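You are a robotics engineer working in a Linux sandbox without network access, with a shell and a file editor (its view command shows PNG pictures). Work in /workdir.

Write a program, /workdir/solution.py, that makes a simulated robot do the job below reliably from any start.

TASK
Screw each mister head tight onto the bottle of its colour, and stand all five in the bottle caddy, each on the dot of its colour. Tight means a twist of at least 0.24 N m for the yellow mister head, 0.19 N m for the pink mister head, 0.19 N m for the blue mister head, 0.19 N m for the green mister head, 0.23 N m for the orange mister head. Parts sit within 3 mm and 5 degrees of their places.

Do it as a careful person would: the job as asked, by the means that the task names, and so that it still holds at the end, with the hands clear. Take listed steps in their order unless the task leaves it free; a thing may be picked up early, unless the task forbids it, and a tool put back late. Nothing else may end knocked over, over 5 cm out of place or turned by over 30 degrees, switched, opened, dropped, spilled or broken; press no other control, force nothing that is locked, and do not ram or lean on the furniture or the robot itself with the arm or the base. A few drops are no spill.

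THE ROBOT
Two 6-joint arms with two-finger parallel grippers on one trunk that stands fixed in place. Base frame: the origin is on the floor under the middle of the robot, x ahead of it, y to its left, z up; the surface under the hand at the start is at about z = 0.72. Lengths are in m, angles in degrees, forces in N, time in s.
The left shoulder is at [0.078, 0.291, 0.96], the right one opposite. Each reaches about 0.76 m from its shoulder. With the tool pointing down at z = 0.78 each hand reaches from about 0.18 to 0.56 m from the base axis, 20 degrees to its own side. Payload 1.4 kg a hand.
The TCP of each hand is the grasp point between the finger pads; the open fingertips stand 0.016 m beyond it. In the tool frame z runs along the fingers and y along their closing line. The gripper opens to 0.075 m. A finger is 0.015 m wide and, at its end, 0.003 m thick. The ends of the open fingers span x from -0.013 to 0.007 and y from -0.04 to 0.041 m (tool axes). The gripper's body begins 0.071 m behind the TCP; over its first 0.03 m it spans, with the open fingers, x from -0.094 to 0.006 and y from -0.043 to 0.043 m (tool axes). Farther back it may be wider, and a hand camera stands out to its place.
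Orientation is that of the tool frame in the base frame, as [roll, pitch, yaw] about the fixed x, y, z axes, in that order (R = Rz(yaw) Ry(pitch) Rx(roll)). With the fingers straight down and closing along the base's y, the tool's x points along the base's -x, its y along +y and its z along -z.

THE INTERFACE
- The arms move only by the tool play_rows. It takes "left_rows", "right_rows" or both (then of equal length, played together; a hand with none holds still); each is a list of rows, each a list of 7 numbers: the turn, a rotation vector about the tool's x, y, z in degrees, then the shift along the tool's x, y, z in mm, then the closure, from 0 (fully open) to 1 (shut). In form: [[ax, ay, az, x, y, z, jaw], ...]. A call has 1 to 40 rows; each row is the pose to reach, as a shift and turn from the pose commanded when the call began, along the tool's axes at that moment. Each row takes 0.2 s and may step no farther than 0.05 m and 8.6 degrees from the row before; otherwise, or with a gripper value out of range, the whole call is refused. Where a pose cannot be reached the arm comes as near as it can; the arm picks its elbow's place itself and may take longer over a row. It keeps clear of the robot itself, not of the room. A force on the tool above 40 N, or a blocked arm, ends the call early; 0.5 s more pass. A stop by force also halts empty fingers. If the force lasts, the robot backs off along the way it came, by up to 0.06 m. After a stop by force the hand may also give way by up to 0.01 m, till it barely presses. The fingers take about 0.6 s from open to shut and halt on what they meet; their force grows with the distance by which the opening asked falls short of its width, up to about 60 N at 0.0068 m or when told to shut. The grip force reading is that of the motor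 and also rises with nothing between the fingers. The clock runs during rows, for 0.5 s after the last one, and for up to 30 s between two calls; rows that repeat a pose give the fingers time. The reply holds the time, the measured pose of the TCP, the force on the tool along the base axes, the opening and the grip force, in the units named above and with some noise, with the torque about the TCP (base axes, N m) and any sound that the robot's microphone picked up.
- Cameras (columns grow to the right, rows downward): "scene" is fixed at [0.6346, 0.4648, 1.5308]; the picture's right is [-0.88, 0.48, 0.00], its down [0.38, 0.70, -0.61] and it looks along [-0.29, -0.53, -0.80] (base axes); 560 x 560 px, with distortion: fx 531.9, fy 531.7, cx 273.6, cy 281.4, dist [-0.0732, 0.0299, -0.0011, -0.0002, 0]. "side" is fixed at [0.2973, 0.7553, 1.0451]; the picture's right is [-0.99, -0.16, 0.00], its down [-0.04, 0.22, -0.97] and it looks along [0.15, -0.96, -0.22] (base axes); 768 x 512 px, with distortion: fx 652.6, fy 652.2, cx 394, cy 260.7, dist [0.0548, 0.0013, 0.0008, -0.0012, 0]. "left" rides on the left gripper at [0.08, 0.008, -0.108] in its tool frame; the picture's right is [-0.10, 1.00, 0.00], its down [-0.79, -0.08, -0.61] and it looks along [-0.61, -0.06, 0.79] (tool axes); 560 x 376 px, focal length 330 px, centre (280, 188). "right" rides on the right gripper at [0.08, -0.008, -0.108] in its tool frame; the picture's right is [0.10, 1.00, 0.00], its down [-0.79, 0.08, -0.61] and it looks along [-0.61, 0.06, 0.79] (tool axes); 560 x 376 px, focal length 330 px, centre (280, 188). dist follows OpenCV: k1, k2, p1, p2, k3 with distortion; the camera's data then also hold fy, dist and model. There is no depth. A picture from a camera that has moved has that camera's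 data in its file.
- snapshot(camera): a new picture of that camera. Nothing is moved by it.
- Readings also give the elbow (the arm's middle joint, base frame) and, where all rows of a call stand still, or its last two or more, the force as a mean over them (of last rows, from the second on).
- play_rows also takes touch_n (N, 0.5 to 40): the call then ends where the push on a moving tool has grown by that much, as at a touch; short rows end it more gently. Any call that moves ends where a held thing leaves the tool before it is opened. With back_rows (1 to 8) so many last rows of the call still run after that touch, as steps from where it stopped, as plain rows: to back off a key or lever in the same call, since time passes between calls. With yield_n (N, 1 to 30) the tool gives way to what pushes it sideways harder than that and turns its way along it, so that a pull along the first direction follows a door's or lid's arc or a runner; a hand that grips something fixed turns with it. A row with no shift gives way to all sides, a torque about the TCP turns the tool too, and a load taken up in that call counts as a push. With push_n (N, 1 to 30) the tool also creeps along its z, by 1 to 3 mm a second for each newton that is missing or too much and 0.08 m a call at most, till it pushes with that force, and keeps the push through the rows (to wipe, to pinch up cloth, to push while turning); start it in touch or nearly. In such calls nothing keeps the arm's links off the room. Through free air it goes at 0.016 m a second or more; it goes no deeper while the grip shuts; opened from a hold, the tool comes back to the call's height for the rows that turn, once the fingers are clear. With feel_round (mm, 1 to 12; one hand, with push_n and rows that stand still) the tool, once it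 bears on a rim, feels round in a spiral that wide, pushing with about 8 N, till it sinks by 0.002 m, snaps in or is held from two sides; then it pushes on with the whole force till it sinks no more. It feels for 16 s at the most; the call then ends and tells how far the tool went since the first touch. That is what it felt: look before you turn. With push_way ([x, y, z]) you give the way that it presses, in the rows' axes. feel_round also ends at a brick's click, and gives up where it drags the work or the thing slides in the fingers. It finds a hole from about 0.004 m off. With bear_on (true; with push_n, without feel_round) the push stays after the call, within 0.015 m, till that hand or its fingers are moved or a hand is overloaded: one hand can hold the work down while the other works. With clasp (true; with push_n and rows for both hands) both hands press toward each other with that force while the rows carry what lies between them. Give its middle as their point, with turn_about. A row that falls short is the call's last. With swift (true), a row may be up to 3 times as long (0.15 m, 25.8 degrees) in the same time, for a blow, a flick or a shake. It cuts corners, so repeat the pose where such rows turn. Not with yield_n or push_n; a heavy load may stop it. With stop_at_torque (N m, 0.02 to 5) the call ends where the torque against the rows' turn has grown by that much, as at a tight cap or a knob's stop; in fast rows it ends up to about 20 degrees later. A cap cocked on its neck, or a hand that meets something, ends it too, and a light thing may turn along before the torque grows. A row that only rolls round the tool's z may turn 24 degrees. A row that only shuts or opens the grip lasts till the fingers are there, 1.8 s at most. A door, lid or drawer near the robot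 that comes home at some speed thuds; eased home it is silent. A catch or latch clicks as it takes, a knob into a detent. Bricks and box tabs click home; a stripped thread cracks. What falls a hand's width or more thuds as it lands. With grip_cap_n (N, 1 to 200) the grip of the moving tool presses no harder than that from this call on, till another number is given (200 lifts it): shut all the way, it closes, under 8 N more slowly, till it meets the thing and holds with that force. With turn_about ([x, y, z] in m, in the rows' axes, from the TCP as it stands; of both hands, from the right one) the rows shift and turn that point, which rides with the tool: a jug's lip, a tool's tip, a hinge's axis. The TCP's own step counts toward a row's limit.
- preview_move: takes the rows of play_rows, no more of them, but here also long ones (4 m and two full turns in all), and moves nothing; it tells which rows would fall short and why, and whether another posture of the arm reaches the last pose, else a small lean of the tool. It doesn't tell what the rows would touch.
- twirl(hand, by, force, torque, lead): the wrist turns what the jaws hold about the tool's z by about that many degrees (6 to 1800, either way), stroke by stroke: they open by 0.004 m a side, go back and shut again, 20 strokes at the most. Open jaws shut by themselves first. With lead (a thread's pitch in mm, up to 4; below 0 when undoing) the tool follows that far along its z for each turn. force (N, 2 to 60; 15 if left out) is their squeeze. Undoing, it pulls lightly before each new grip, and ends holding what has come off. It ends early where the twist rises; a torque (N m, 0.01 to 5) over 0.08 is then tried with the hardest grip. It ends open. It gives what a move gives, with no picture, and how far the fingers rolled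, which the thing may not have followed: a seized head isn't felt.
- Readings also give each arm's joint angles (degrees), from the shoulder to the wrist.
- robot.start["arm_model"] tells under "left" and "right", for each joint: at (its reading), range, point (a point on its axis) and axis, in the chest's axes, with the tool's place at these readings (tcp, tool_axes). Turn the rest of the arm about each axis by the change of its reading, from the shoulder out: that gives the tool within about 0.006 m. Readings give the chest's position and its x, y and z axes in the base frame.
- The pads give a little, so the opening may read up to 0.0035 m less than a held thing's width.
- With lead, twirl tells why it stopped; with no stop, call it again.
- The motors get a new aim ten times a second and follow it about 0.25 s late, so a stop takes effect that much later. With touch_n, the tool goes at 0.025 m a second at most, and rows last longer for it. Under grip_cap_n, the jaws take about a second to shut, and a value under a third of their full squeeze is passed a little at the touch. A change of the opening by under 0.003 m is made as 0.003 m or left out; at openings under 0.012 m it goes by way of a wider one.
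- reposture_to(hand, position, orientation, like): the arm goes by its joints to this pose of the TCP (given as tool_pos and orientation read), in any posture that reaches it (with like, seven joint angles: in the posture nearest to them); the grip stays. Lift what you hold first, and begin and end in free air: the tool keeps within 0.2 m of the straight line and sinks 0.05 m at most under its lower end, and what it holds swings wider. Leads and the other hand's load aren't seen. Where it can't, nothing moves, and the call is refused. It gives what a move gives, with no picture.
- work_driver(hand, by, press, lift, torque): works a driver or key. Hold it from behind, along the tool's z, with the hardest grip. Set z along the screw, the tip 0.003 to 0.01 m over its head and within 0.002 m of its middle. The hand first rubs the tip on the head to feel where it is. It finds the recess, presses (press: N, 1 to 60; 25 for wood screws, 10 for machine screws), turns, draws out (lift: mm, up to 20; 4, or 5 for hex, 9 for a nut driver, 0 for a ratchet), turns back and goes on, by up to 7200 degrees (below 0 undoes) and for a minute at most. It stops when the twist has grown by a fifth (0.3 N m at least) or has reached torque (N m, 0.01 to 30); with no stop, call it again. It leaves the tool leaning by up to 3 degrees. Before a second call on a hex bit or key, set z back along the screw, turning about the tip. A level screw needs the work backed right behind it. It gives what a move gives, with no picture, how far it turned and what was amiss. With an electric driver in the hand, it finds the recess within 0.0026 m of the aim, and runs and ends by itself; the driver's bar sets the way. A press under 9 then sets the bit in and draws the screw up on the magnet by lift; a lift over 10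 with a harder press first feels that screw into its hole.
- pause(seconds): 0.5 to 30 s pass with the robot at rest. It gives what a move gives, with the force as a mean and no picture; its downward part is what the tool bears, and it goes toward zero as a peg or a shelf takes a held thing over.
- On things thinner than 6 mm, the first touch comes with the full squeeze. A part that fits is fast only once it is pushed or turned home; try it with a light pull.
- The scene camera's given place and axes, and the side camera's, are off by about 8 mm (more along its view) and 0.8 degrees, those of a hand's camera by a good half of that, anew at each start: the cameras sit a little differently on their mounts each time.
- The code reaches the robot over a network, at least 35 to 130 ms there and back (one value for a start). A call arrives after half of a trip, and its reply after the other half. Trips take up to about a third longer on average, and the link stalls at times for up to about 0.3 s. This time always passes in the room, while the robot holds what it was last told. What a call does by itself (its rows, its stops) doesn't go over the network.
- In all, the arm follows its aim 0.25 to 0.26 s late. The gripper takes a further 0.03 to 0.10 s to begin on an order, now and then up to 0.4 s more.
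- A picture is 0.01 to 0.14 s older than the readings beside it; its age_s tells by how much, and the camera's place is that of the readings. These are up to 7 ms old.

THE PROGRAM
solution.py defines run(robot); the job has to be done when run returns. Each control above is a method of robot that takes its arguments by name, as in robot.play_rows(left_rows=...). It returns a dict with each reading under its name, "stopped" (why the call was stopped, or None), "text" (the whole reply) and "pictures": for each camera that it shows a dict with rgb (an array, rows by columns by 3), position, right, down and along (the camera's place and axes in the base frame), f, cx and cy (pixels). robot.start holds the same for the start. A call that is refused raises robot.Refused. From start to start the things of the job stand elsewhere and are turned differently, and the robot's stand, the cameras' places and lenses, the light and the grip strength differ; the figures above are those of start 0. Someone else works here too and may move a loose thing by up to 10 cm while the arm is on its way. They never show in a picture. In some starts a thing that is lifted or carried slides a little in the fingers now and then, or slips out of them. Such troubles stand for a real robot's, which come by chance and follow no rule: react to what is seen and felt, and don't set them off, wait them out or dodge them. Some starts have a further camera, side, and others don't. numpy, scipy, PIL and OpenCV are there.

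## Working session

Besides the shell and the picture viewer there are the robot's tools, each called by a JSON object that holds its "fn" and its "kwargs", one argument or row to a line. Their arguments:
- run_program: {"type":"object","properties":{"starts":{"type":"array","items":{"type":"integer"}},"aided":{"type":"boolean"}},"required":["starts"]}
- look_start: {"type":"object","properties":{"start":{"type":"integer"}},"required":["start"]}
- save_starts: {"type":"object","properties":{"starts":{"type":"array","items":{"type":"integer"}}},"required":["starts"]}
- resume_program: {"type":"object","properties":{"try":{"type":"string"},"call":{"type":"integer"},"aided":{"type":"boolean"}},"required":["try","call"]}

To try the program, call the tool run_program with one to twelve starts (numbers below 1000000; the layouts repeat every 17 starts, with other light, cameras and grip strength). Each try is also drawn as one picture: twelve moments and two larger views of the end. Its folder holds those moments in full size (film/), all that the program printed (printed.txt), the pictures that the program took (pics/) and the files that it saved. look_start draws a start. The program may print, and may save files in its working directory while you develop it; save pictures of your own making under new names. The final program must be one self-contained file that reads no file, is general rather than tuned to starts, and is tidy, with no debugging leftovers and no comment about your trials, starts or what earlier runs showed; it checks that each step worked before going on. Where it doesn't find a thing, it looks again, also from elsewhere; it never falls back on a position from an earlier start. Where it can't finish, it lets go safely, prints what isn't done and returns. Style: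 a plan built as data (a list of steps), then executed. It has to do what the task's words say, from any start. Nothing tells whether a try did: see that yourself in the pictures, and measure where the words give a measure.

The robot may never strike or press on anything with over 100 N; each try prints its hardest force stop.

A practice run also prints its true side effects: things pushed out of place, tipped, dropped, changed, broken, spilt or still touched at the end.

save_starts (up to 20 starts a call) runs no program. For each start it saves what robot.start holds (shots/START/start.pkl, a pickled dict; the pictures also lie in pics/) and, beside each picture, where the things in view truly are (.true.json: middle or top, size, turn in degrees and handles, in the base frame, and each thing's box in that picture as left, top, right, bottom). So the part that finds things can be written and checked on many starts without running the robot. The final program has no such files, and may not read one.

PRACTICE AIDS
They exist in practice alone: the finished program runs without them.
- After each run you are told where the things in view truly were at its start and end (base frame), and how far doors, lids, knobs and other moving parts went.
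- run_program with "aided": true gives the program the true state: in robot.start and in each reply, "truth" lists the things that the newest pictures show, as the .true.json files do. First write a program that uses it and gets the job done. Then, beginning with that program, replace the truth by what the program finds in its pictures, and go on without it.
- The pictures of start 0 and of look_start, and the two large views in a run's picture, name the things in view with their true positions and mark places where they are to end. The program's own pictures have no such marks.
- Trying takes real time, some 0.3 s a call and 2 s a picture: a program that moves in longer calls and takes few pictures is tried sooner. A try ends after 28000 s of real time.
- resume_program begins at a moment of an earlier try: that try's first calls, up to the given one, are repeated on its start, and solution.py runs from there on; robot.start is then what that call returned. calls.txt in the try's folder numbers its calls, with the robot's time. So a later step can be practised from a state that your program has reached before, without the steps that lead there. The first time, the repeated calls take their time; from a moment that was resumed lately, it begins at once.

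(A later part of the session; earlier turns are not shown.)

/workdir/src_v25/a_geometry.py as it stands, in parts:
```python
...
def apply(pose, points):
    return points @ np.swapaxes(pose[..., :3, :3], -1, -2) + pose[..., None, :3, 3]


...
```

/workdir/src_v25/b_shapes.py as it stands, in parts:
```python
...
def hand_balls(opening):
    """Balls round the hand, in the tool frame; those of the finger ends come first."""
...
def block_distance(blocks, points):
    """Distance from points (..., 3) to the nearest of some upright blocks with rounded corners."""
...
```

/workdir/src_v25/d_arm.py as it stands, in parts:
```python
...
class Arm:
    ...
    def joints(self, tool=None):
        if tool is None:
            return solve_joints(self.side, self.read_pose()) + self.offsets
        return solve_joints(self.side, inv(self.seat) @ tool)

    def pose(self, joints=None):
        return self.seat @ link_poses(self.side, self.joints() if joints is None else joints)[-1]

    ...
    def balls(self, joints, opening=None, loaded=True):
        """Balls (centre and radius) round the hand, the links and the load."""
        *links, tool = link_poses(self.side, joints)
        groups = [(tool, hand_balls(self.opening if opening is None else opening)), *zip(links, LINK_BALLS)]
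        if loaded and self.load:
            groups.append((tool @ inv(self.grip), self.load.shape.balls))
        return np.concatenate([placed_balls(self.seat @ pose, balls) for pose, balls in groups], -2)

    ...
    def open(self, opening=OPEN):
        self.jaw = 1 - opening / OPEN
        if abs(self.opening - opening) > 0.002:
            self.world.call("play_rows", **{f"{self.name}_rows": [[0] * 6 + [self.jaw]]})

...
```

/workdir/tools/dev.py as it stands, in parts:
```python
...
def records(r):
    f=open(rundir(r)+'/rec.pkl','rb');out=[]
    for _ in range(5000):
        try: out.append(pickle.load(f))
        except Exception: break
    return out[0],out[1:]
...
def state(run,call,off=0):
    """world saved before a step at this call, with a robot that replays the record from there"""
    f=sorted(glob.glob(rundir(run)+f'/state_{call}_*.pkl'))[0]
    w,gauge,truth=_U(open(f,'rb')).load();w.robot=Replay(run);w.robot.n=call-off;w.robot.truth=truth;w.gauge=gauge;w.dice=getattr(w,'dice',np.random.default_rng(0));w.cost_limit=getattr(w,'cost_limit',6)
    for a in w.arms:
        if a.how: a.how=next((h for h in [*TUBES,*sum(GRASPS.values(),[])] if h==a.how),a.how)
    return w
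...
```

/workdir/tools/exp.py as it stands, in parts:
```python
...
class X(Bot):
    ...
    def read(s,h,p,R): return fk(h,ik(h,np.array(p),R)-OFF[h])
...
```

```bash
cd /workdir; cat tools/build.py; sed -n 1,215p src/f_carry.py
```

```text
import sys,glob,base64,os,re
s=''.join(open(f).read() for f in sorted(glob.glob('/workdir/src/[a-z]_*.py')))
if sys.argv[1:]!=['final']:
    w=open('/workdir/tools/wrap.py').read()
    if sys.argv[1:]:
        f=glob.glob(f'/workdir/runs/{sys.argv[1]}*/state_*_{sys.argv[2]}.pkl');f=sorted(f,key=lambda x:int(x.split('_')[-2]))[int(sys.argv[3]) if sys.argv[3:] else 0];n=int(f.split('_')[-2])
        w=w.replace('_STATE=None',f'_STATE=({sys.argv[2]},{base64.b64encode(open(f,"rb").read())!r},{n})');print('resume',f.split('/')[-2],'call',n)
    if os.environ.get('DROPS'): w=w.replace('_DROPS=None','_DROPS='+repr(os.environ['DROPS'].split(',')))
    s+=w
else:
    s=re.sub(r'(?m)^ *print\("   .*\n','',s).rstrip()+'\n'
compile(s,'solution','exec');open('/workdir/solution.py','w').write(s)
# ---------------------------------------------------------------- picking and placing

# The height on a thing's axis that the fingers aim at and how far short of it they stay, their opening before,
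# the squeeze, the width they should find, and the headings and pitches of the tool that leave them room.
Grasp = namedtuple("Grasp", "height short opening force width headings pitches")
NECK = Grasp(0.08, 0, 0.06, 40, 0.031, range(0, 360, 20), range(-80, 121, 10))
BODY = Grasp(0.04, 0, OPEN, 40, 0.056, range(0, 360, 20), range(-110, -39, 10))
SHROUD = Grasp(0.0405, 0, 0.042, 60, 0.018, (0, 180), range(-90, 121, 10))
COLLAR = Grasp(0.004, 0.008, 0.04, 60, 0.03, range(95, 266, 10), range(-115, -44, 10))
COLLAR_REVERSED = COLLAR._replace(headings=(60, 75, 90, -60, -75, -90), pitches=(85, 95, 105))
TUBES = [Grasp(height, 0.008, 0.018, 25, 0.0035, range(0, 360, 20), [*range(-165, -74, 15), *range(95, 181, 17)])
         for height in (-0.03, -0.053)]

# The first grasp is that for an upright thing; the others are for one that has fallen.
GRASPS = {"bottle": [NECK, BODY], "head": [SHROUD, COLLAR, COLLAR_REVERSED]}
GRASPS["mister"] = [how._replace(height=COLLAR_TIGHT + how.height) for how in GRASPS["head"]] + [BODY]
MISTER_TOP = GRASPS["mister"][0]
LIFT = {"bottle": 0.045, "head": 0.09, "mister": 0.045}
LYING_TILT = {"bottle": 87, "head": 99, "mister": 103}
FROM_ABOVE = (0, 10, 20, 30, 40, 50, -15)
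MEETING_SPACE = ([0.3, -0.1, 0.94], [0.45, 0.1, 1.02])
BACK_OFF = 0.055
GUARD = 18    # N of push that end a move toward a thing

Carry = namedtuple("Carry", "cost arm how grip source twist goal")


def grips_for(how, pitches):
    """Poses of the tool in the thing's frame, and a small cost for each."""
    heading, pitch = (a.ravel() for a in np.meshgrid(how.headings, pitches))
    return shift(z=how.height) @ pointing(heading, pitch) @ shift(z=-how.short), 0.005 * abs(pitch)


def lifted(poses, heights):
    """The poses raised: straight up, or along their axis where that leans, as a tube does in a hole."""
    axes = poses[..., :3, 2]
    ways = np.where((0.7 < axes[..., 2:]) & (axes[..., 2:] < 0.98), axes, [0, 0, 1])
    return shift(*np.moveaxis(ways, -1, 0) * heights) @ poses


def visit_costs(arm, thing, poses, how, grips, twists=(0,), onto=None):
    """What it costs to lift the thing from each pose, or to set it down there: [pose, grip, twist]."""
    shares, ignore = np.array([0.3, 0.65, 1]), [thing, onto]
    raised = lifted(poses[:, None, None], LIFT[thing.kind] * shares) @ turn(Z, np.outer(twists, shares))
    carried = arm.strain(raised[:, None] @ grips[:, None, None], how.width, ignore).max(-1)
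    backed_off = (poses[:, None] @ grips)[:, :, None] @ shift(z=[0, -BACK_OFF / 2, -BACK_OFF])
    empty = arm.strain(backed_off, how.opening, ignore).max(-1)
    nozzle = thing.shape.balls[thing.shape.balls[:, 0] > 0.022]
    swing = crowding(arm.world.room_beside(placed_balls(raised, nozzle), ignore)).max(-1) * (not thing.fallen)
    return carried + empty[..., None] + swing[:, None] + 0.002 * np.abs(twists)


def plan_carry(arms, thing, goals, grasps=None, dislike=None, onto=None, sources=None, source_costs=0.0,
               pitches=FROM_ABOVE):
    """The best arm and grip to take the thing from one of the sources to one of the goals, if there are any.

    Without sources it starts from where it is, and in the grip it is in if it is held.
    The shutting fingers may spin a head a little in its stand, and it may be twisted as it is lifted.
    dislike(goal, grip) adds to the cost; the goals may be `onto` another thing.
    """
    held, in_stand = sources is None and thing.holder, thing.kind == "head" and not (thing.holder or thing.fallen)
    twists, spins = ((0, 25, -25, 50, -50), (0, 15, -15)) if in_stand else ((0,), (0,))
    if sources is None:
        sources, source_costs = thing.pose @ turn(Z, spins), 0.02 * np.abs(spins)
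    grasps = grasps or GRASPS[thing.kind][:None if thing.fallen else 1]
    carries = []
    for arm, how in itertools.product([held] if held else arms, grasps):
        if arm.load not in (None, thing) or held and how is not arm.how:
            continue
        if held:
            grips, picks = arm.grip[None], np.zeros((1, 1, 1))
        else:
            grips, costs = grips_for(how, how.pitches if thing.fallen else pitches)
            steepest = np.argsort((sources[0] @ grips)[:, 2, 2])[:140]
            grips, costs = grips[steepest], costs[steepest, None] + np.reshape(source_costs, (-1, 1, 1))
            picks = visit_costs(arm, thing, sources, how, grips, twists) + costs
        best = np.argsort(picks.min((0, 2)))[:60 if thing.fallen else 16]
        picks, grips = picks[:, best], grips[best]
        places = np.zeros((1, len(grips)))
        if goals is not None:
            places = visit_costs(arm, thing, goals, how, grips, onto=onto)[..., 0]
            places += dislike(goals[:, None], grips) if dislike else 0
        totals = picks.min((0, 2)) + places.min(0)
        k = totals.argmin()
        source, twist = np.unravel_index(picks[:, k].argmin(), (len(picks), picks.shape[2]))
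        carries.append(Carry(totals[k], arm, how, grips[k], sources[source], twists[twist],
                             None if goals is None else goals[places[:, k].argmin()]))
    return min(carries, key=lambda carry: carry.cost, default=Carry(math.inf, *[None] * 6))


def has_moved(thing, before):
    change = norm(thing.pose - before, axis=0)
    return change[3] > 0.012 or change[Z if thing.kind == "bottle" else X] > math.radians(15)


def shut_on(arm, how, goal):
    """Moves the open hand in and shuts it; tells whether it found the right width, else backs off again."""
    arm.line(goal @ shift(z=-0.04), goal, stride=0.01, touch_n=GUARD)
    arm.settle(goal)
    arm.shut(how.force)
    if abs(arm.opening - how.width) < min(0.004, how.width / 2):
        return True
    arm.open(max(how.opening, min(OPEN, arm.opening + 0.01)))
    arm.line(goal @ shift(z=-BACK_OFF))
    return False


def grasp(world, thing, plan):
    """Looks at the thing from close by and shuts a hand on it; plan() gives the carry, which is returned."""
    just_found = False
    for _ in range(5):
        carry, before = plan(), thing.pose
        if carry.cost > world.cost_limit:
            raise Trouble(f"no way to carry {thing} was found")
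        if thing.holder:
            return carry
        arm, how, spin = carry.arm, carry.how, inv(before) @ carry.source
        arm.other.park()
        arm.travel(carry.source @ carry.grip @ shift(z=-BACK_OFF))
        arm.open(how.opening)
        seen, just_found = thing in world.look(arm, wanted=[thing]) or just_found, False
        if not seen:
            world.search(thing)
            just_found = True
        elif not has_moved(thing, before) and shut_on(arm, how, thing.pose @ spin @ carry.grip):
            thing.pose = thing.taken_from = thing.pose @ spin
            arm.hold(thing, how)
            return carry
    raise Trouble(f"{thing} could not be grasped")


def pick_up(world, thing, plan):
    """Grasps and lifts the thing, unless it is held already."""
    held = thing.holder
    carry = grasp(world, thing, plan)
    if not held:
        carry.arm.line(lifted(thing.pose, LIFT[thing.kind]) @ turn(Z, carry.twist) @ carry.arm.grip, stride=0.012)
    return carry


def hover(arm, goal):
    arm.other.park()
    arm.travel(shift(z=LIFT[arm.load.kind]) @ goal @ arm.grip)


def lower(arm, goal):
    """Sets the load down on the goal, which is just below it."""
    arm.line(shift(z=0.003) @ goal @ arm.grip, stride=0.01)
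    arm.settle(shift(z=0.003) @ goal @ arm.grip)
    arm.line(shift(z=-0.0005) @ goal @ arm.grip, stride=0.002)


def let_go(arm, height):
    """Opens the hand and backs away from a load that lies, or else stands at this height."""
    thing = arm.release()
    if not thing.fallen:
        thing.pose = standing(thing.xy, yaw_of(thing.pose), height)
    arm.open(arm.how.opening)
    arm.line(arm.pose() @ shift(z=-BACK_OFF), stride=0.012)


def set_down(world, arm, goal):
    """Puts the load on the table and sees that it stays there."""
    thing = arm.load
    hover(arm, goal)
    world.look(arm)
    lower(arm, goal)
    let_go(arm, TABLE)
    if thing not in world.look(arm, wanted=[thing]):
        world.search(thing)


def regrasp(world, thing, plan, rests):
    """Puts the held thing down at one of the rests if plan() finds it easier to carry it on from there."""
    arm = thing.holder
    costs = visit_costs(arm, thing, rests, arm.how, arm.grip[None]).ravel()
    easiest = np.argsort(costs)[:120]
    carry = plan(sources=rests[easiest], source_costs=costs[easiest])
    if carry.cost < plan().cost:
        set_down(world, arm, carry.source)


def lying_poses(world, thing):
    """Poses in which the thing would lie free on the table, in no order."""
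    roll = np.degrees(np.arctan2(thing.pose[2, 1], -thing.pose[2, 0]))
    rolls = roll + np.arange(0, 360, 45) if thing.kind == "bottle" else [90, -90]
    flat = turn(Y, LYING_TILT[thing.kind]) @ turn(Z, rolls)
    points = apply(flat, np.vstack([part.points for part in thing.shape.parts]))
    flat = shift(*-points.mean(1).T[:2], -points[..., 2].min(1)) @ flat
    xs, ys = np.linspace(world.area[0][0] + 0.025, world.area[1][0], 8), np.linspace(-0.2, 0.2, 9)
    spots = np.reshape(np.meshgrid(xs, ys), (2, -1, 1, 1))
    poses = (standing(spots, ALL_YAWS[::2, None]) @ flat).reshape(-1, 4, 4)
    free = world.room_beside(placed_balls(poses, thing.shape.balls), [thing]) > 0.008
    return world.dice.permutation(poses[free])


def fetch(world, thing, plan):
    """Picks the thing up for the carry that plan() gives; if it has fallen awkwardly, by way of a better place."""
    if thing.fallen and (cost := plan().cost) > AWKWARD:
        rests = lying_poses(world, thing)
        lay_down = functools.partial(plan_carry, world.arms, thing, rests[:60])
        if lay_down().cost < cost:
            pick_up(world, thing, lay_down)
            regrasp(world, thing, plan, rests)
    return pick_up(world, thing, plan)


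def meeting(world, giver, taker):
    """A pose in the air for the head in one hand, and a grip from above on its shroud for the other."""
    poses = shift(*world.dice.uniform(*MEETING_SPACE, (4000, 3)).T) @ scatter(world.dice, 4000, 0, 400)
    poses, grips = (a.reshape(-1, 4, 4) for a in np.broadcast_arrays(poses[:, None], grips_for(SHROUD, [0])[0]))
    gives, takes = (tools[:, None] @ shift(z=[0, -BACK_OFF]) for tools in (poses @ giver.grip, poses @ grips))
    cost = giver.strain(gives, giver.how.opening, []).max(1) + taker.strain(takes, SHROUD.opening, []).max(1)
    best = np.argsort(cost)[:80]
    for k in best:
```

```bash
cd /workdir; sed -n 1,135p src/d_arm.py
```

```text
# ---------------------------------------------------------------- moving

OPEN = 0.075
ROW_SHIFT, ROW_TURN, ROWS_PER_CALL = 0.03, 7.5, 22
AWKWARD, TOO_COSTLY = 2, 6
ARMS_APART = 0.012    # the robot itself keeps its arms about this far from each other
SIGHT_LINE = np.linspace([0, 0, -0.06, 0.03], [0, 0, -0.2, 0.01], 8)


def count_rows(poses, stride, degrees=ROW_TURN):
    """How many rows of at most this stride a smooth path through the poses needs."""
    steps = step_between(poses[:-1], poses[1:])
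    longest = np.maximum(norm(steps[:, :3], axis=1) / stride, norm(steps[:, 3:], axis=1) / degrees).max()
    return max(1, math.ceil(longest * len(steps)))


def straining(margin):
    """A cost that is 1 at a joint's limit."""
    return np.exp(np.minimum(-margin / 4, 5))


def crowding(gap):
    """A cost that is 1 at a touch."""
    return np.exp(np.minimum(-gap / 0.004, 5))


class Arm:
    """One arm with its hand and camera. Its poses and joint angles are true ones, not readings."""

    def __init__(self, world, name):
        self.world, self.name, self.side = world, name, 1 if name == "left" else -1
        self.given_mount = inv(self.read_pose()) @ camera_pose(world.reply["pictures"][name])
        self.shoulder, self.white = shift(0.06, 0.3 * self.side, 0.96), None
        self.calibrate(np.zeros(len(CALIBRATION_SLACK)))
        self.jaw = float(np.clip(1 - self.opening / OPEN, 0, 1))
        self.load = self.grip = self.how = None    # the thing held, the tool's pose in its frame, the grasp
        self.blocked = []                          # tool poses that it was stopped on its way to
        self.home = shift(0.25, 0.4 * self.side, 0.98) @ pointing(0)

    def calibrate(self, calibration):
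        self.calibration, self.offsets = calibration, calibration[:6]
        self.mount = moved(self.given_mount, calibration[6:12])
        self.seat = moved(self.shoulder, calibration[12:]) @ inv(self.shoulder)

    def reading(self, key):
        return np.array(self.world.reply[f"{self.name}_{key}"])

    def read_pose(self):
        return make_pose(self.reading("tool_pos"), Rotation.from_euler("xyz", self.reading("orientation"), True))

    @property
    def other(self):
        return self.world.right if self.side == 1 else self.world.left

    @property
    def opening(self):
        return float(self.reading("gripper_width"))

    def joints(self, tool=None):
        if tool is None:
            return solve_joints(self.side, self.read_pose()) + self.offsets
        return solve_joints(self.side, inv(self.seat) @ tool)

    def pose(self, joints=None):
        return self.seat @ link_poses(self.side, self.joints() if joints is None else joints)[-1]

    def margin(self, joints):
        """How far the readings are from the ends of their ranges, or the joints themselves from their stops."""
        return np.minimum(joint_margin(joints - self.offsets),
                          joint_margin(solve_joints(self.side, self.pose(joints))) + 2)

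    def balls(self, joints, opening=None, loaded=True):
        """Balls (centre and radius) round the hand, the links and the load."""
        *links, tool = link_poses(self.side, joints)
        groups = [(tool, hand_balls(self.opening if opening is None else opening)), *zip(links, LINK_BALLS)]
        if loaded and self.load:
            groups.append((tool @ inv(self.grip), self.load.shape.balls))
        return np.concatenate([placed_balls(self.seat @ pose, balls) for pose, balls in groups], -2)

    def clearance(self, joints):
        """The least gap between the arm with its load and everything else."""
        balls = self.balls(joints)
        return np.minimum(self.world.room_for(balls), self.apart(balls, self.other.joints()))

    def apart(self, balls, other_joints, loaded=True):
        return ball_distance(balls, self.other.balls(other_joints, loaded=loaded)) - ARMS_APART

    def strain(self, tools, opening, ignore):
        """What the tool poses cost, for being near the joints' limits, near things or like a blocked one."""
        joints = self.joints(tools)
        cost = straining(self.margin(joints))
        within = cost < 3
        cost[within] += crowding(self.world.room_for(self.balls(joints[within], opening, loaded=False), ignore))
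        for pose in self.blocked:
            cost += AWKWARD * (norm(tools - pose, axis=-2) < [0.3, 0.3, 0.3, 0.02]).all(-1)
        return cost + 100 * ~within

    def play(self, poses, hold=0, **options):
        """Leads the tool through the poses, a row each; returns why it was stopped, or None."""
        readings = link_poses(self.side, self.joints(poses) - self.offsets)[-1]
        chunks = np.array_split(readings, math.ceil(len(readings) / ROWS_PER_CALL))
        for chunk in chunks:
            steps = step_between(np.eye(4), inv(self.read_pose()) @ chunk)
            lead_in = count_rows(np.array([self.read_pose(), chunk[0]]), ROW_SHIFT, 8.4)
            steps = np.vstack([np.linspace(0, steps[0], lead_in + 1)[1:-1], steps])
            rows = np.c_[steps[:, 3:], 1000 * steps[:, :3], np.full(len(steps), self.jaw)].tolist()
            rows += rows[-1:] * hold * (chunk is chunks[-1])
            stopped = self.world.call("play_rows", **{f"{self.name}_rows": rows}, **options)
            if stopped:
                return stopped
        return None

    def follow(self, poses, hold=0, **options):
        stopped = self.play(poses, hold, **options)
        if stopped:
            self.blocked.append(poses[-1])
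            raise Trouble(f"the {self.name} arm was stopped: {stopped}")
        if "would meet the other arm" in self.world.reply["text"]:
            raise Trouble(f"the {self.name} arm found the other one in its way")

    def line(self, *goals, stride=0.015, **options):
        """Straight moves from goal to goal; rows are `stride` apart at most."""
        if self.margin(self.joints(np.array(goals))).min() < -6:
            raise Trouble(f"the {self.name} arm cannot reach that far")
        poses = []
        for start, goal in itertools.pairwise([self.pose(), *goals]):
            step, count = step_between(start, goal), count_rows(np.array([start, goal]), stride)
            poses += [moved(start, step * (i + 1) / count) for i in range(count)]
        self.follow(np.array(poses), 1, **options)

    def settle(self, goal, tolerance=0.0012):
        """Takes out what sag and friction leave of a move, at the load's foot if there is a load."""
        foot = inv(self.grip) if self.load else np.eye(4)
        for _ in range(5):
            error = step_between(self.pose() @ foot, goal @ foot)
```

```bash
cd /workdir; sed -n 1,135p src/e_world.py
```

```text
# ---------------------------------------------------------------- knowing where things are

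# Tool poses (x, y, z, heading, pitch, roll) that cover the table and turn every joint far enough to calibrate it.
SCAN = {"left": [(0.27, 0.34, 0.98, -110, -10, 5), (0.35, 0.21, 0.98, -65, 5, 15), (0.32, -0.01, 1.03, -135, -25, 30),
                 (0.40, -0.05, 0.97, -85, 30, -10), (0.30, -0.04, 1.00, 50, -10, -5),
                 (0.38, 0.05, 0.99, 50, -25, -25), (0.43, 0.18, 0.95, 90, 10, -5), (0.36, 0.18, 0.98, 0, 15, 0)],
        "right": [(0.28, -0.19, 0.96, -30, -15, 15), (0.38, -0.14, 0.95, -10, 35, -30), (0.31, 0.03, 0.96, 5, 10, 30),
                  (0.44, -0.09, 0.95, 50, 5, -15), (0.39, 0.00, 0.99, 110, 5, -15), (0.45, -0.07, 0.96, 120, 5, -10),
                  (0.30, -0.18, 0.96, 100, -25, -30)]}
SCAN_OFFSETS = ((0, 0, 0), (0.05, 0, -0.01), (-0.04, 0, 0.02))
UNEXPLORED = [0.55, 0, 0.79, 0.4, 0.6, 0.08, 0.01]


class World:
    """The robot, its latest readings and what is known of the things on the table."""

    def __init__(self, robot):
        self.robot, self.reply = robot, robot.start
        self.left, self.right = Arm(self, "left"), Arm(self, "right")
        self.arms, self.fixed_blocks = (self.left, self.right), TRUNK
        self.things, self.cells, self.area = {}, {}, []    # area: the corners of where the things were set out
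        self.lost = [Thing(kind, colour, shape(colour), standing(WORK_AREA.mean(0)), slack) for colour in TIGHT
                     for kind, shape, slack in (("bottle", bottle_shape, ON_TABLE), ("head", head_shape, PERCHED))]
        self.scan_offsets, self.dice = itertools.cycle(SCAN_OFFSETS), np.random.default_rng(0)
        self.cost_limit = TOO_COSTLY

    def the(self, kind, colour=None):
        if (kind, colour) not in self.things:
            raise Trouble(f"the {kind} has not been found")
        return self.things[kind, colour]

    def add(self, thing):
        self.things[thing.key] = thing
        self.lost = [other for other in self.lost if other is not thing]
        return thing

    def exchange(self, old, new):
        self.things = {thing.key: thing for thing in [*self.things.values(), *new] if thing not in old}

    def lose(self, thing, why="is not where it was"):
        """Forgets where the thing is, and returns the trouble to raise for that."""
        self.lost.append(self.things.pop(thing.key))
        thing.support = None
        return Trouble(f"{thing} {why}")

    def tube_in_neck(self, colour):
        """Whether the head of that colour has its tube in its bottle, be it ever so askew."""
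        mouth = (inv(self.the("head", colour).pose) @ self.the("bottle", colour).pose @ shift(z=0.09))[:3, 3]
        return norm(mouth[:2]) < 0.015 and -0.065 < mouth[2] < 0.025

    def seated(self, colour):
        """Whether the head of that colour sits on its bottle's neck."""
        head = self.the("head", colour)
        offset = (inv(self.the("bottle", colour).pose) @ head.pose)[:3, 3]
        return norm(offset[:2]) < 0.011 and abs(offset[2] - COLLAR_TIGHT) < 0.009 and not head.fallen

    def call(self, control, **arguments):
        """Runs a control, keeps its readings and returns why it was stopped, or None."""
        try:
            self.reply = getattr(self.robot, control)(**arguments)
        except self.robot.Refused as refusal:
            raise Trouble(f"a move was refused: {refusal}") from refusal
        for arm in filter(lambda arm: arm.load, self.arms):
            arm.load.pose = arm.pose() @ inv(arm.grip)
            if arm.opening < arm.how.width / 2:
                raise self.lose(arm.release(), f"slipped out of the {arm.name} hand")
        return self.reply["stopped"]

    def room_beside(self, balls, ignore=()):
        """The least gap between sets of balls (..., n, 4) and the things that stand still."""
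        centres = balls[..., :3]
        distance = block_distance(self.fixed_blocks, centres)
        for thing in self.things.values():
            if thing not in ignore and not thing.holder:
                local = apply(inv(thing.pose), centres)
                near = norm(local, axis=-1) < 0.24
                distance[near] = np.minimum(distance[near], block_distance(thing.shape.blocks, local[near]))
        return (distance - balls[..., 3]).min(-1, initial=1)

    def room_for(self, balls, ignore=()):
        """The same with the table, which counts as rising where unknown things may stand: behind and beside."""
        x, y, z, radius = np.moveaxis(balls, -1, 0)
        known = np.array([*(self.area or WORK_AREA), *(thing.xy for thing in self.things.values() if not thing.holder)])
        beyond = np.maximum(x - known[:, 0].max(), np.maximum(y - known[:, 1].max(), known[:, 1].min() - y))
        height = z - radius - TABLE - np.clip(beyond - 0.06, 0, 0.13)
        return np.minimum(height.min(-1, initial=1), self.room_beside(balls, ignore))

    @contextlib.contextmanager
    def keeping_out_of(self, block):
        self.fixed_blocks = np.vstack([TRUNK, block])
        try:
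            yield
        finally:
            self.fixed_blocks = TRUNK

    def free_arms(self):
        return [arm for arm in self.arms if not arm.load]

    def scan(self):
        """Pictures of the whole table by the free hands, each time from slightly other places."""
        views, offset = [], next(self.scan_offsets)
        with self.keeping_out_of(UNEXPLORED):
            for arm in self.free_arms():
                arm.other.park()
                arm.open()
                for *position, heading, pitch, roll in SCAN[arm.name]:
                    pose = shift(*np.add(position, offset)) @ pointing(heading, pitch) @ turn(X, -roll)
                    if arm.margin(arm.joints(pose)) > 3 and arm.way_to(pose):
                        arm.travel(pose)
                        views.append(arm.view())
                if arm.white is None:
                    arm.white = white_point([view.rgb for view in views if view.arm is arm])
        return views

    def survey(self):
        """Finds the things as they were set out, and calibrates both arms and their cameras."""
        views = []
        for _ in SCAN_OFFSETS:
            views += self.scan()
            self.discover(views)
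            seen = fit(views, list(self.things.values()), (60, 24, 8), calibrate=True)
            for thing in set(self.things.values()) - seen:
                self.lose(thing)
            self.lost = [thing for thing in self.lost if thing.kind != "caddy"]
            if not self.lost and ("caddy", None) in self.things:
                break
        places = [thing.xy for thing in (self.the("caddy"), *self.things.values())]
        self.area = [np.min(places, 0) - 0.005, np.max(places, 0)]
        posts = np.array([thing.xy for thing in self.things.values() if thing.kind == "head"])
        if len(posts):
            self.add(Thing("stand", None, stand_shape(posts - posts.mean(0)), standing(posts.mean(0))))

    def discover(self, views):
        """Adds each missing thing, upright, where most of the views agree on it."""
        if ("caddy", None) not in self.things:
```

```bash
cd /workdir; sed -n 200,332p src/g_job.py; ls runs | tail -8; sed -n 700,722p runs/029*925*/calls.txt | cut -c1-200
```

```text
            return left.park()
    raise Trouble(f"{mister} does not come tight")


def dot(world, colour, yaw=0.0):
    middle = apply(world.the("caddy").pose, np.array([[*world.cells[colour], 0]]))[0]
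    return standing(middle, yaw, TABLE + CADDY_FLOOR)


def off_dot(world, mister):
    return norm(mister.xy - dot(world, mister.colour)[:2, 3])


def stand_in_caddy(world, colour):
    mister, caddy = world.the("mister", colour), world.the("caddy")
    if mister.support:
        return
    others = np.array([dot(world, other)[:2, 3] for other in TIGHT if other != colour])

    def in_the_way(goal, _):
        return crowding(norm((goal @ shift(x=0.045))[..., None, :2, 3] - others, axis=-1).min(-1) - 0.04)

    def plan(**options):
        return plan_carry(world.arms, mister, dot(world, colour, ALL_YAWS), dislike=in_the_way, **options)

    if mister.holder and plan().cost > 0.6:
        regrasp(world, mister, plan, work_spot(world, mister))
    carry = pick_up(world, mister, plan)
    arm, yaw = carry.arm, yaw_of(carry.goal)
    hover(arm, carry.goal)
    line_up(world, arm, caddy, lambda: dot(world, colour, yaw), [(0.045, 0.002), (0.0012, 0.0014)])
    let_go(arm, TABLE + CADDY_FLOOR)
    if not world.look(arm, arm.other, wanted=[mister, caddy]) >= {mister, caddy}:
        world.search(mister, caddy)
    print("   off dot", off_dot(world, mister))
    if off_dot(world, mister) > ON_DOT:
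        raise Trouble(f"{mister} stands {1000 * off_dot(world, mister):.1f} mm off its dot")
    mister.support, mister.berth = caddy, inv(caddy.pose) @ mister.pose


def inspect(world, _):
    """Looks at each mister in the caddy once more, since the hands have worked next to it."""
    caddy, unchecked = world.the("caddy"), {thing for thing in world.things.values() if thing.support}
    for arm in world.viewpoints(caddy.pose[:3, 3] + [0, 0, 0.05], [caddy, *unchecked]):
        seen = world.look(arm, wanted=[caddy, *unchecked])
        unchecked -= {mister for mister in seen & unchecked
                      if caddy in seen and off_dot(world, mister) < ON_DOT + 0.0004}
        if not unchecked:
            return
    for mister in unchecked:
        mister.support = None
    raise Trouble(", ".join(f"{mister} is not seen on its dot" for mister in unchecked))


def clear_hands(world, _):
    for arm in world.arms:
        arm.park()


Step = namedtuple("Step", "action colour")
PLAN = [Step(survey, None),
        *(Step(action, colour) for colour in TIGHT
          for action in (find_parts, bring_bottle, seat_head, start_thread, tighten, stand_in_caddy)),
        Step(inspect, None),
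        Step(clear_hands, None)]
ATTEMPTS = 5


def get_clear(arm):
    """After a trouble: an empty hand opens and backs off, and a low load is lifted straight up."""
    if not arm.load:
        if arm.jaw == 1:
            arm.open(np.clip(arm.opening + 0.02, SHROUD.opening, OPEN))
        if arm.clearance(arm.joints()) < 0.008:
            arm.line(arm.pose() @ shift(z=-BACK_OFF), stride=0.01)
    elif arm.clearance(arm.joints()) < 0.004 and tilt_of(arm.load.pose) < 15:
        floor = TABLE + (COLLAR_RESTING if arm.load.kind == "head" else CADDY_FLOOR)
        arm.line(shift(z=max(0, floor + LIFT[arm.load.kind] - arm.load.pose[2, 3])) @ arm.pose(), stride=0.01)


def put_away(world, arm):
    """Frees a hand: a head goes back to where it came from, anything else to a free place on the table."""
    thing = arm.load
    with contextlib.suppress(Trouble):
        hover(arm, thing.taken_from if thing.kind == "head" else plan_carry([arm], thing, work_spot(world, thing)).goal)
    with contextlib.suppress(Trouble):
        lowest = placed_balls(thing.pose, thing.shape.balls) @ [0, 0, 1, -1]
        arm.line(shift(z=TABLE - lowest.min()) @ arm.pose(), stride=0.008, touch_n=6)
    with contextlib.suppress(Trouble):
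        if arm.load:
            let_go(arm, thing.pose[2, 3])


def execute(world, plan):
    """Does the steps in turn. After a trouble it begins again, and each step skips what is done already.

    A colour, or another step, that keeps failing is left out.
    """
    troubles, index = Counter(), 0
    while index < len(plan) and troubles[survey] < ATTEMPTS:
        action, colour = plan[index]
        index += 1
        try:
            if troubles[colour or action] < ATTEMPTS:
                action(world, colour)
        except Trouble as trouble:
            print(f"{action.__name__.replace('_', ' ')}: {trouble}")
            troubles[colour or action] += 1
            index = 0
            for arm in sorted(world.arms, key=lambda arm: bool(arm.load)):
                with contextlib.suppress(Trouble):
                    get_clear(arm)
                if arm.load and troubles[colour or action] == ATTEMPTS:
                    put_away(world, arm)


def undone(world):
    for colour in TIGHT:
        mister = world.things.get(("mister", colour))
        if not (mister and mister.tight):
            yield f"the {colour} head is not screwed tight onto its bottle"
        if not (mister and mister.support):
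            yield f"the {colour} mister does not stand on its dot"


def run(robot):
    world = World(robot)
    for cost_limit in (TOO_COSTLY, 3 * TOO_COSTLY):    # what is left over is tried again, in tighter spots too
        if any(undone(world)):
            world.cost_limit = cost_limit
            execute(world, PLAN)
    for task in undone(world):
        print(f"Not done: {task}.")
027_start915
028_start907
029_start921
029_start922
029_start923
029_start924
029_start925
029_start926
700 1397.1 s play_rows
701 1397.2 s snapshot
702 1398.6 s play_rows
703 1401.5 s play_rows
704 1401.6 s snapshot
705 1406.5 s play_rows
706 1407.5 s play_rows
707 1407.6 s snapshot
708 1410.9 s play_rows
709 1411.9 s play_rows
710 1412.9 s play_rows
711 1413.9 s play_rows
712 1414.9 s play_rows
713 1415.9 s play_rows
714 1418.8 s play_rows
715 1420.0 s play_rows
716 1421.6 s play_rows
717 1424.5 s play_rows
718 1424.6 s snapshot
719 1425.8 s play_rows
720 1428.7 s play_rows
721 1428.8 s snapshot
722 1432.4 s play_rows
```

```bash
cd /workdir; ls runs/029_start925/pics | awk -F_ '$1>=695 && $1<=725' | grep png; grep -n "" runs/029_start925/out.txt | grep -v "^.*   fit" | sed -n '1,400p' | grep -n -i -E "70[0-9]|71[0-9]" | head -30; cat tools/pics.py
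```

```text
697_left.png
703_left.png
704_right.png
717_left.png
718_right.png
207:207:667    stroke 11.649 -0.2714
233:233:701 ## 20 bring_bottle green t 1385.1
234:234:701    grasp l gr-b UNSEEN
235:235:703    watch left 0.77 -30 44 -50 0.2
236:236:704    search l gr-b d[1.7 -2.4 -0.9] tilt 86.8 e[0.6 -0.9 -1. ] T88
237:237:707    grasp l gr-b d[-1.5 0.5 0. ] tilt 86.8 e[-1. 0.2 -0.9] T88
238:238:718    grasp l gr-b UNSEEN
278:278:855    lift check 0.5715 0.0
357:357:1093    recognise the pink mister 0.7174 [0.508 0.174 0.759] 103.0793
# pics.py RUN FROM TO [step] : all pictures between two calls
exec(open('/workdir/tools/dev.py').read())
st,R=records(sys.argv[1]);ims=[bgr(r['pictures'][k['camera']]['rgb'],f"{n+1}{k['camera'][0]}") for n,(nm,k,r) in enumerate(R) if nm=='snapshot' and int(sys.argv[2])<=n+1<=int(sys.argv[3])][::int(sys.argv[4]) if sys.argv[4:] else 1]
grid(ims,min(2,len(ims)) if len(ims)<5 else 3,scale=1 if len(ims)<5 else .7)
```

```bash
cd /workdir; timeout 100 python tools/pics.py 029_start925 703 722; sed -n 228,245p runs/029_start925/out.txt | cut -c1-220
```

```text
698 find parts: the yellow head given up
698 ## 1 find_parts yellow t 1385.1
698 find parts: the yellow head given up
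698 ## 1 find_parts yellow t 1385.1
698 find parts: the yellow head given up
701 ## 20 bring_bottle green t 1385.1
701    grasp l gr-b UNSEEN
703    watch left 0.77 -30 44 -50 0.2
704    search l gr-b d[1.7 -2.4 -0.9] tilt 86.8 e[0.6 -0.9 -1. ] T88
707    grasp l gr-b d[-1.5 0.5 0. ] tilt 86.8 e[-1. 0.2 -0.9] T88
718    grasp l gr-b UNSEEN
720    watch left 0.77 -30 44 -50 0.2
721    search l gr-b UNSEEN
722    watch left 0.91 75 44 0 0.2
723    search l gr-b UNSEEN
727    watch right 1.66 15 68 0 0.2
728    search r gr-b UNSEEN
729    watch right 2.15 105 56 -25 0.36
```

View /workdir/out/a.png

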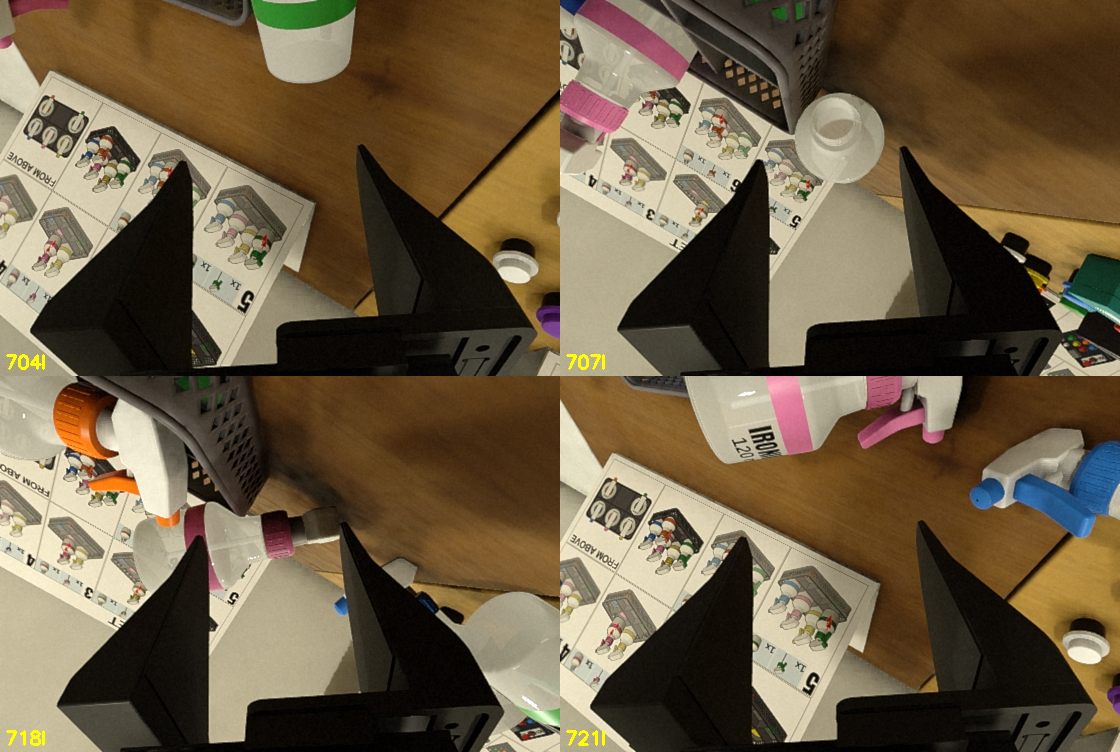

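```bash
cd /workdir; cat tools/stuck.py | head -40; sed -n 1,60p tools/wrap.py; grep -n "def hand_balls" -A22 src/b_shapes.py; grep -n "LINK_BALLS" -A6 src/b_shapes.py | head -20
```

```text
import warnings;warnings.simplefilter('ignore')
# stuck.py RUN:CALL:COLOUR.. : go on from a saved state with a fake robot
import sys
_a=[a for a in sys.argv[1:] if a!='-v'];sys.argv=sys.argv[:1]+['-v']*('-v' in sys.argv)
exec(open('/workdir/tools/fake3.py').read())
P=builtins.print
for a in _a:
    run,call,colour=a.split(':');w=state(run,int(call));f=Fake(0);f.r=w.reply;f.w=w;w.robot=f;LOG=[];t0=time.time()
    for arm in w.arms: f.wd[arm.name]=arm.opening;arm.__dict__.setdefault("blocked",[])
    th=[t for t in w.things.values() if t.colour==colour and t.fallen][0];o=f'{a} {th} {th.pose[:3,3].round(3)} tilt {tilt_of(th.pose):.0f}'
    for _ in range(2):
        try: bring_bottle(w,colour);th.kind=='head' and seat_head(w,colour);break
        except Trouble as t: LOG.append('FAIL '+str(t)[:34])
    P(o,*LOG,f't{time.time()-t0:.0f}',flush=True)


import pickle as _pk, builtins as _bi, threading as _th, os as _os, traceback as _tb, time as _tm, sys as _sy, io as _io, base64 as _b64
np.set_printoptions(precision=3,suppress=True,linewidth=200,legacy='1.25')
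_STATE=None
def print(*a):
    h,REC.head=REC.head,None
    if h: print(*h)
    with open('out.txt','a') as f: _bi.print(REC.n,*[round(x,4) if isinstance(x,float) else x for x in a],file=f)
class _Rec:
    def __init__(s,robot): s.robot=robot;s.start=robot.start;s.Refused=robot.Refused;s.n=0;s.f=open('rec.pkl','wb');_pk.dump(robot.start,s.f);s.truth={t['name']:t for t in robot.start.get('truth') or []};s.gauge=np.eye(4);s.live=0;s.drop=None;s.head=None;s.odn=0
    def __getattr__(s,name):
        def f(**k):
            d=s.drop
            if d and name=='play_rows' and d[0].load and d[0].name+'_rows' in k and 'push_n' not in k:
                key=d[0].name+'_rows';rows=[list(x) for x in k[key]];i=max(0,int(d[1]/.2));d[1]-=.2*len(rows)+.5
                if i<len(rows):
                    s.drop=None;rows=rows[:i+3]
                    for x in rows[i:]: x[6]=max(0,1-(d[0].opening+.02)/OPEN)
                    print('   INJECT drop of',d[0].load,'row',i);f(**{**k,key:rows})
                    return dict(f(**{key:[[0]*6+[1.]]*2}),stopped='the held thing left the tool')
            r=getattr(s.robot,name)(**k);s.n+=1;_pk.dump((name,k,r),s.f);s.f.flush()
            if name=='snapshot': s.truth.update({t['name']:t for t in r.get('truth') or []})
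            if r.get('stopped'): print('   stopped:',r['stopped'][:110])
            for l in r.get('text','').split('\n'):
                if 'sound' in l or 'heard' in l: print('   ',l[:120])
            return r
        return f
def _err(th):
    """believed minus true centre (mm), with the true tilt"""
    out=[]
    if th.kind=='stand': return None
    for kind in {'mister':('bottle','head')}.get(th.kind,(th.kind,)):
        t=REC.truth.get('bottle caddy' if kind=='caddy' else f'{th.colour} mister {kind}')
        if not t: return None
        c={'caddy':[0,0,.02],'bottle':[0,0,.0458],'head':[.012,0,-.0077+(th.kind=='mister')*(COLLAR_TIGHT if th.tight else .081)]}[kind]
        out.append((apply(th.pose,np.array([c]))[0],np.array(t['centre']),t))
    return out
_survey=World.survey
def _sv(w):
    _survey(w)
    P=[e[0] for e in map(_err,w.things.values()) if e]
    if len(P)>3:
        A,B=np.array([p[0][:2] for p in P]),np.array([p[1][:2] for p in P]);a,b=A-A.mean(0),B-B.mean(0)
        R=turn(Z,np.degrees(np.arctan2((a[:,0]*b[:,1]-a[:,1]*b[:,0]).sum(),(a*b).sum())));REC.gauge=shift(*B.mean(0))@R@shift(*-A.mean(0))
        print('survey err',(norm(apply(REC.gauge,np.array([p[0] for p in P]))[:,:2]-B,axis=1)*1000).round(1))
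    print('survey',len(w.things),*[(a.calibration*([1]*6+([1000]*3+[1]*3)*2)).round(1)[[3,4,5,6,7,8,12]] for a in w.arms])
World.survey=_sv
_look=World.look
def _lk(w,*arms,wanted=()):
    before={t:t.pose for t in w.things.values()}
    seen=_look(w,*arms,wanted=wanted);o=[]
    for t in w.things.values():
        d=step_between(before[t],t.pose)
        if t.kind!='stand' and (t.holder or t in wanted or norm(d[:3])>.004):
            s=f"{(t.colour or '')[:2]}-{t.kind[0]}{'*' if t.holder else ''}"
            if t not in seen: o.append(s+' UNSEEN');continue
            s+=f" d{(d[:3]*1000).round(1)}"+(f" tilt {tilt_of(t.pose):.1f}" if t.kind!='caddy' else '')
            for b,c,tt in _err(t) or []: s+=f" e{((apply(REC.gauge,b[None])[0]-c)*1000).round(1)}"
            if _err(t) and t.kind!='caddy': s+=f" T{tt['tilt']}"
122:def hand_balls(opening):
123-    """Balls round the hand, in the tool frame; those of the finger ends come first."""
124-    tips, rest = [], chain([-44, 0, -166], [-44, 0, -110], 33, 3) + chain([-10, 0, -128], [75, 0, -128], 9, 5)
125-    rest.append([95, 0, -128, 21])
126-    for x in (-78, -44, -10):
127-        rest += chain([x, -32, -82], [x, 32, -82], 21, 3)
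128-    for side in (-1, 1):
129-        y = side * 500 * opening
130-        tips += [[-3, y + side * 2, 7, 10], [-6, y + side * 3, -8, 12]]
131-        for out, back, z, radius, count in ((6, -24, -26, 13, 2), (10, -44, -45, 14, 3), (11, -84, -61, 14, 5)):
132-            rest += chain([-4, y + side * out, z], [back, y + side * out, z], radius, count)
133-    return np.array(tips + rest) / 1000
134-
135-
136-FINGER = finger_part()
137-LINK_BALLS = [np.array(balls) / 1000 for balls in (chain([0, 0, 130], [0, 0, 264], 40, 3),
138-                                                  chain([0, 0, 50], [245, 0, 60], 42, 6),
139-                                                  [[45, 0, -25, 40], [60, 0, -74, 42]])]
140-TRUNK = np.array([[-90, 0, 430, 250, 440, 430, 10], [0, 0, 1200, 50, 50, 400, 20]]) / 1000
141-
142-
143-def block_distance(blocks, points):
144-    """Distance from points (..., 3) to the nearest of some upright blocks with rounded corners."""
137:LINK_BALLS = [np.array(balls) / 1000 for balls in (chain([0, 0, 130], [0, 0, 264], 40, 3),
138-                                                  chain([0, 0, 50], [245, 0, 60], 42, 6),
139-                                                  [[45, 0, -25, 40], [60, 0, -74, 42]])]
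140-TRUNK = np.array([[-90, 0, 430, 250, 440, 430, 10], [0, 0, 1200, 50, 50, 400, 20]]) / 1000
141-
142-
143-def block_distance(blocks, points):
```

```bash
cd /workdir; cat > /tmp/near.py <<'E'
import warnings;warnings.simplefilter('ignore')
import sys;sys.argv=sys.argv[:1]
exec(open('/workdir/tools/fake3.py').read())
P=builtins.print
w=state('029_start925',701)
st,R=records('029_start925')
for a in w.arms: a.__dict__.setdefault('blocked',[])
P([(str(t),t.pose[:3,3].round(3)) for t in w.things.values()])
for n in range(705,718):
    nm,k,r=R[n-1];w.reply=r;arm=w.left
    b=arm.balls(arm.joints());o=[]
    for t in w.things.values():
        d=block_distance(t.shape.blocks,apply(inv(t.pose),b[:,:3]))-b[:,3]
        if d.min()<.02: o.append(f'{t}:{1000*d.min():.1f}@{d.argmin()}')
    P(n,nm,r['left_contact_force'],r['left_gripper_width'],np.round(r['left_tool_pos'],3),o,len(b))
P((hand_balls(.06)*1000).round().astype(int).tolist())
E
timeout 200 python /tmp/near.py 2>&1 | tail -20 | cut -c1-900
```

```text
Traceback (most recent call last):
  File "/tmp/near.py", line 5, in <module>
    w=state('029_start925',701)
  File "<string>", line 56, in state
IndexError: list index out of range
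```

```bash
cd /workdir; ls runs/029_start925/ | grep state_ | sort -t_ -k2 -n | awk -F_ '$2>=690 && $2<=720'; grep -n "def state" -A8 tools/dev.py tools/fake3.py
```

```text
state_694_31.pkl
state_697_32.pkl
state_698_1.pkl
state_698_20.pkl
tools/dev.py:54:def state(run,call,off=0):
tools/dev.py-55-    """world saved before a step at this call, with a robot that replays the record from there"""
tools/dev.py-56-    f=sorted(glob.glob(rundir(run)+f'/state_{call}_*.pkl'))[0]
tools/dev.py-57-    w,gauge,truth=_U(open(f,'rb')).load();w.robot=Replay(run);w.robot.n=call-off;w.robot.truth=truth;w.gauge=gauge;w.dice=getattr(w,'dice',np.random.default_rng(0));w.cost_limit=getattr(w,'cost_limit',6)
tools/dev.py-58-    for a in w.arms:
tools/dev.py-59-        if a.how: a.how=next((h for h in [*TUBES,*sum(GRASPS.values(),[])] if h==a.how),a.how)
tools/dev.py-60-    return w
tools/dev.py-61-def advance(w,to,off=0):
tools/dev.py-62-    """feed the recorded readings up to (not including) call `to`"""
```

```bash
cd /workdir; sed -i "s/'029_start925',701/'029_start925',698/" /tmp/near.py; timeout 200 python /tmp/near.py 2>&1 | tail -20 | cut -c1-900
```

```text
[('the caddy', array([0.398, 0.049, 0.72 ])), ('the yellow bottle', array([ 0.256, -0.001,  0.72 ])), ('the green head', array([ 0.366, -0.211,  0.802])), ('the stand', array([ 0.401, -0.162,  0.72 ])), ('the pink mister', array([0.432, 0.051, 0.724])), ('the blue mister', array([ 0.434, -0.017,  0.724])), ('the green bottle', array([0.477, 0.19 , 0.745])), ('the orange mister', array([ 0.366, -0.019,  0.724]))]
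705 play_rows [0.4, -0.3, 0.3] 0.075 [0.358 0.184 0.783] [] 53
706 play_rows [-0.1, 0.5, 0.1] 0.06 [0.358 0.184 0.783] [] 53
Traceback (most recent call last):
  File "/tmp/near.py", line 11, in <module>
    b=arm.balls(arm.joints());o=[]
                ~~~~~~~~~~^^
  File "/workdir/src/d_arm.py", line 61, in joints
    return solve_joints(self.side, self.read_pose()) + self.offsets
                                   ~~~~~~~~~~~~~~^^
  File "/workdir/src/d_arm.py", line 49, in read_pose
    return make_pose(self.reading("tool_pos"), Rotation.from_euler("xyz", self.reading("orientation"), True))
                     ~~~~~~~~~~~~^^^^^^^^^^^^
  File "/workdir/src/d_arm.py", line 46, in reading
    return np.array(self.world.reply[f"{self.name}_{key}"])
                    ~~~~~~~~~~~~~~~~^^^^^^^^^^^^^^^^^^^^^^
KeyError: 'left_tool_pos'
```

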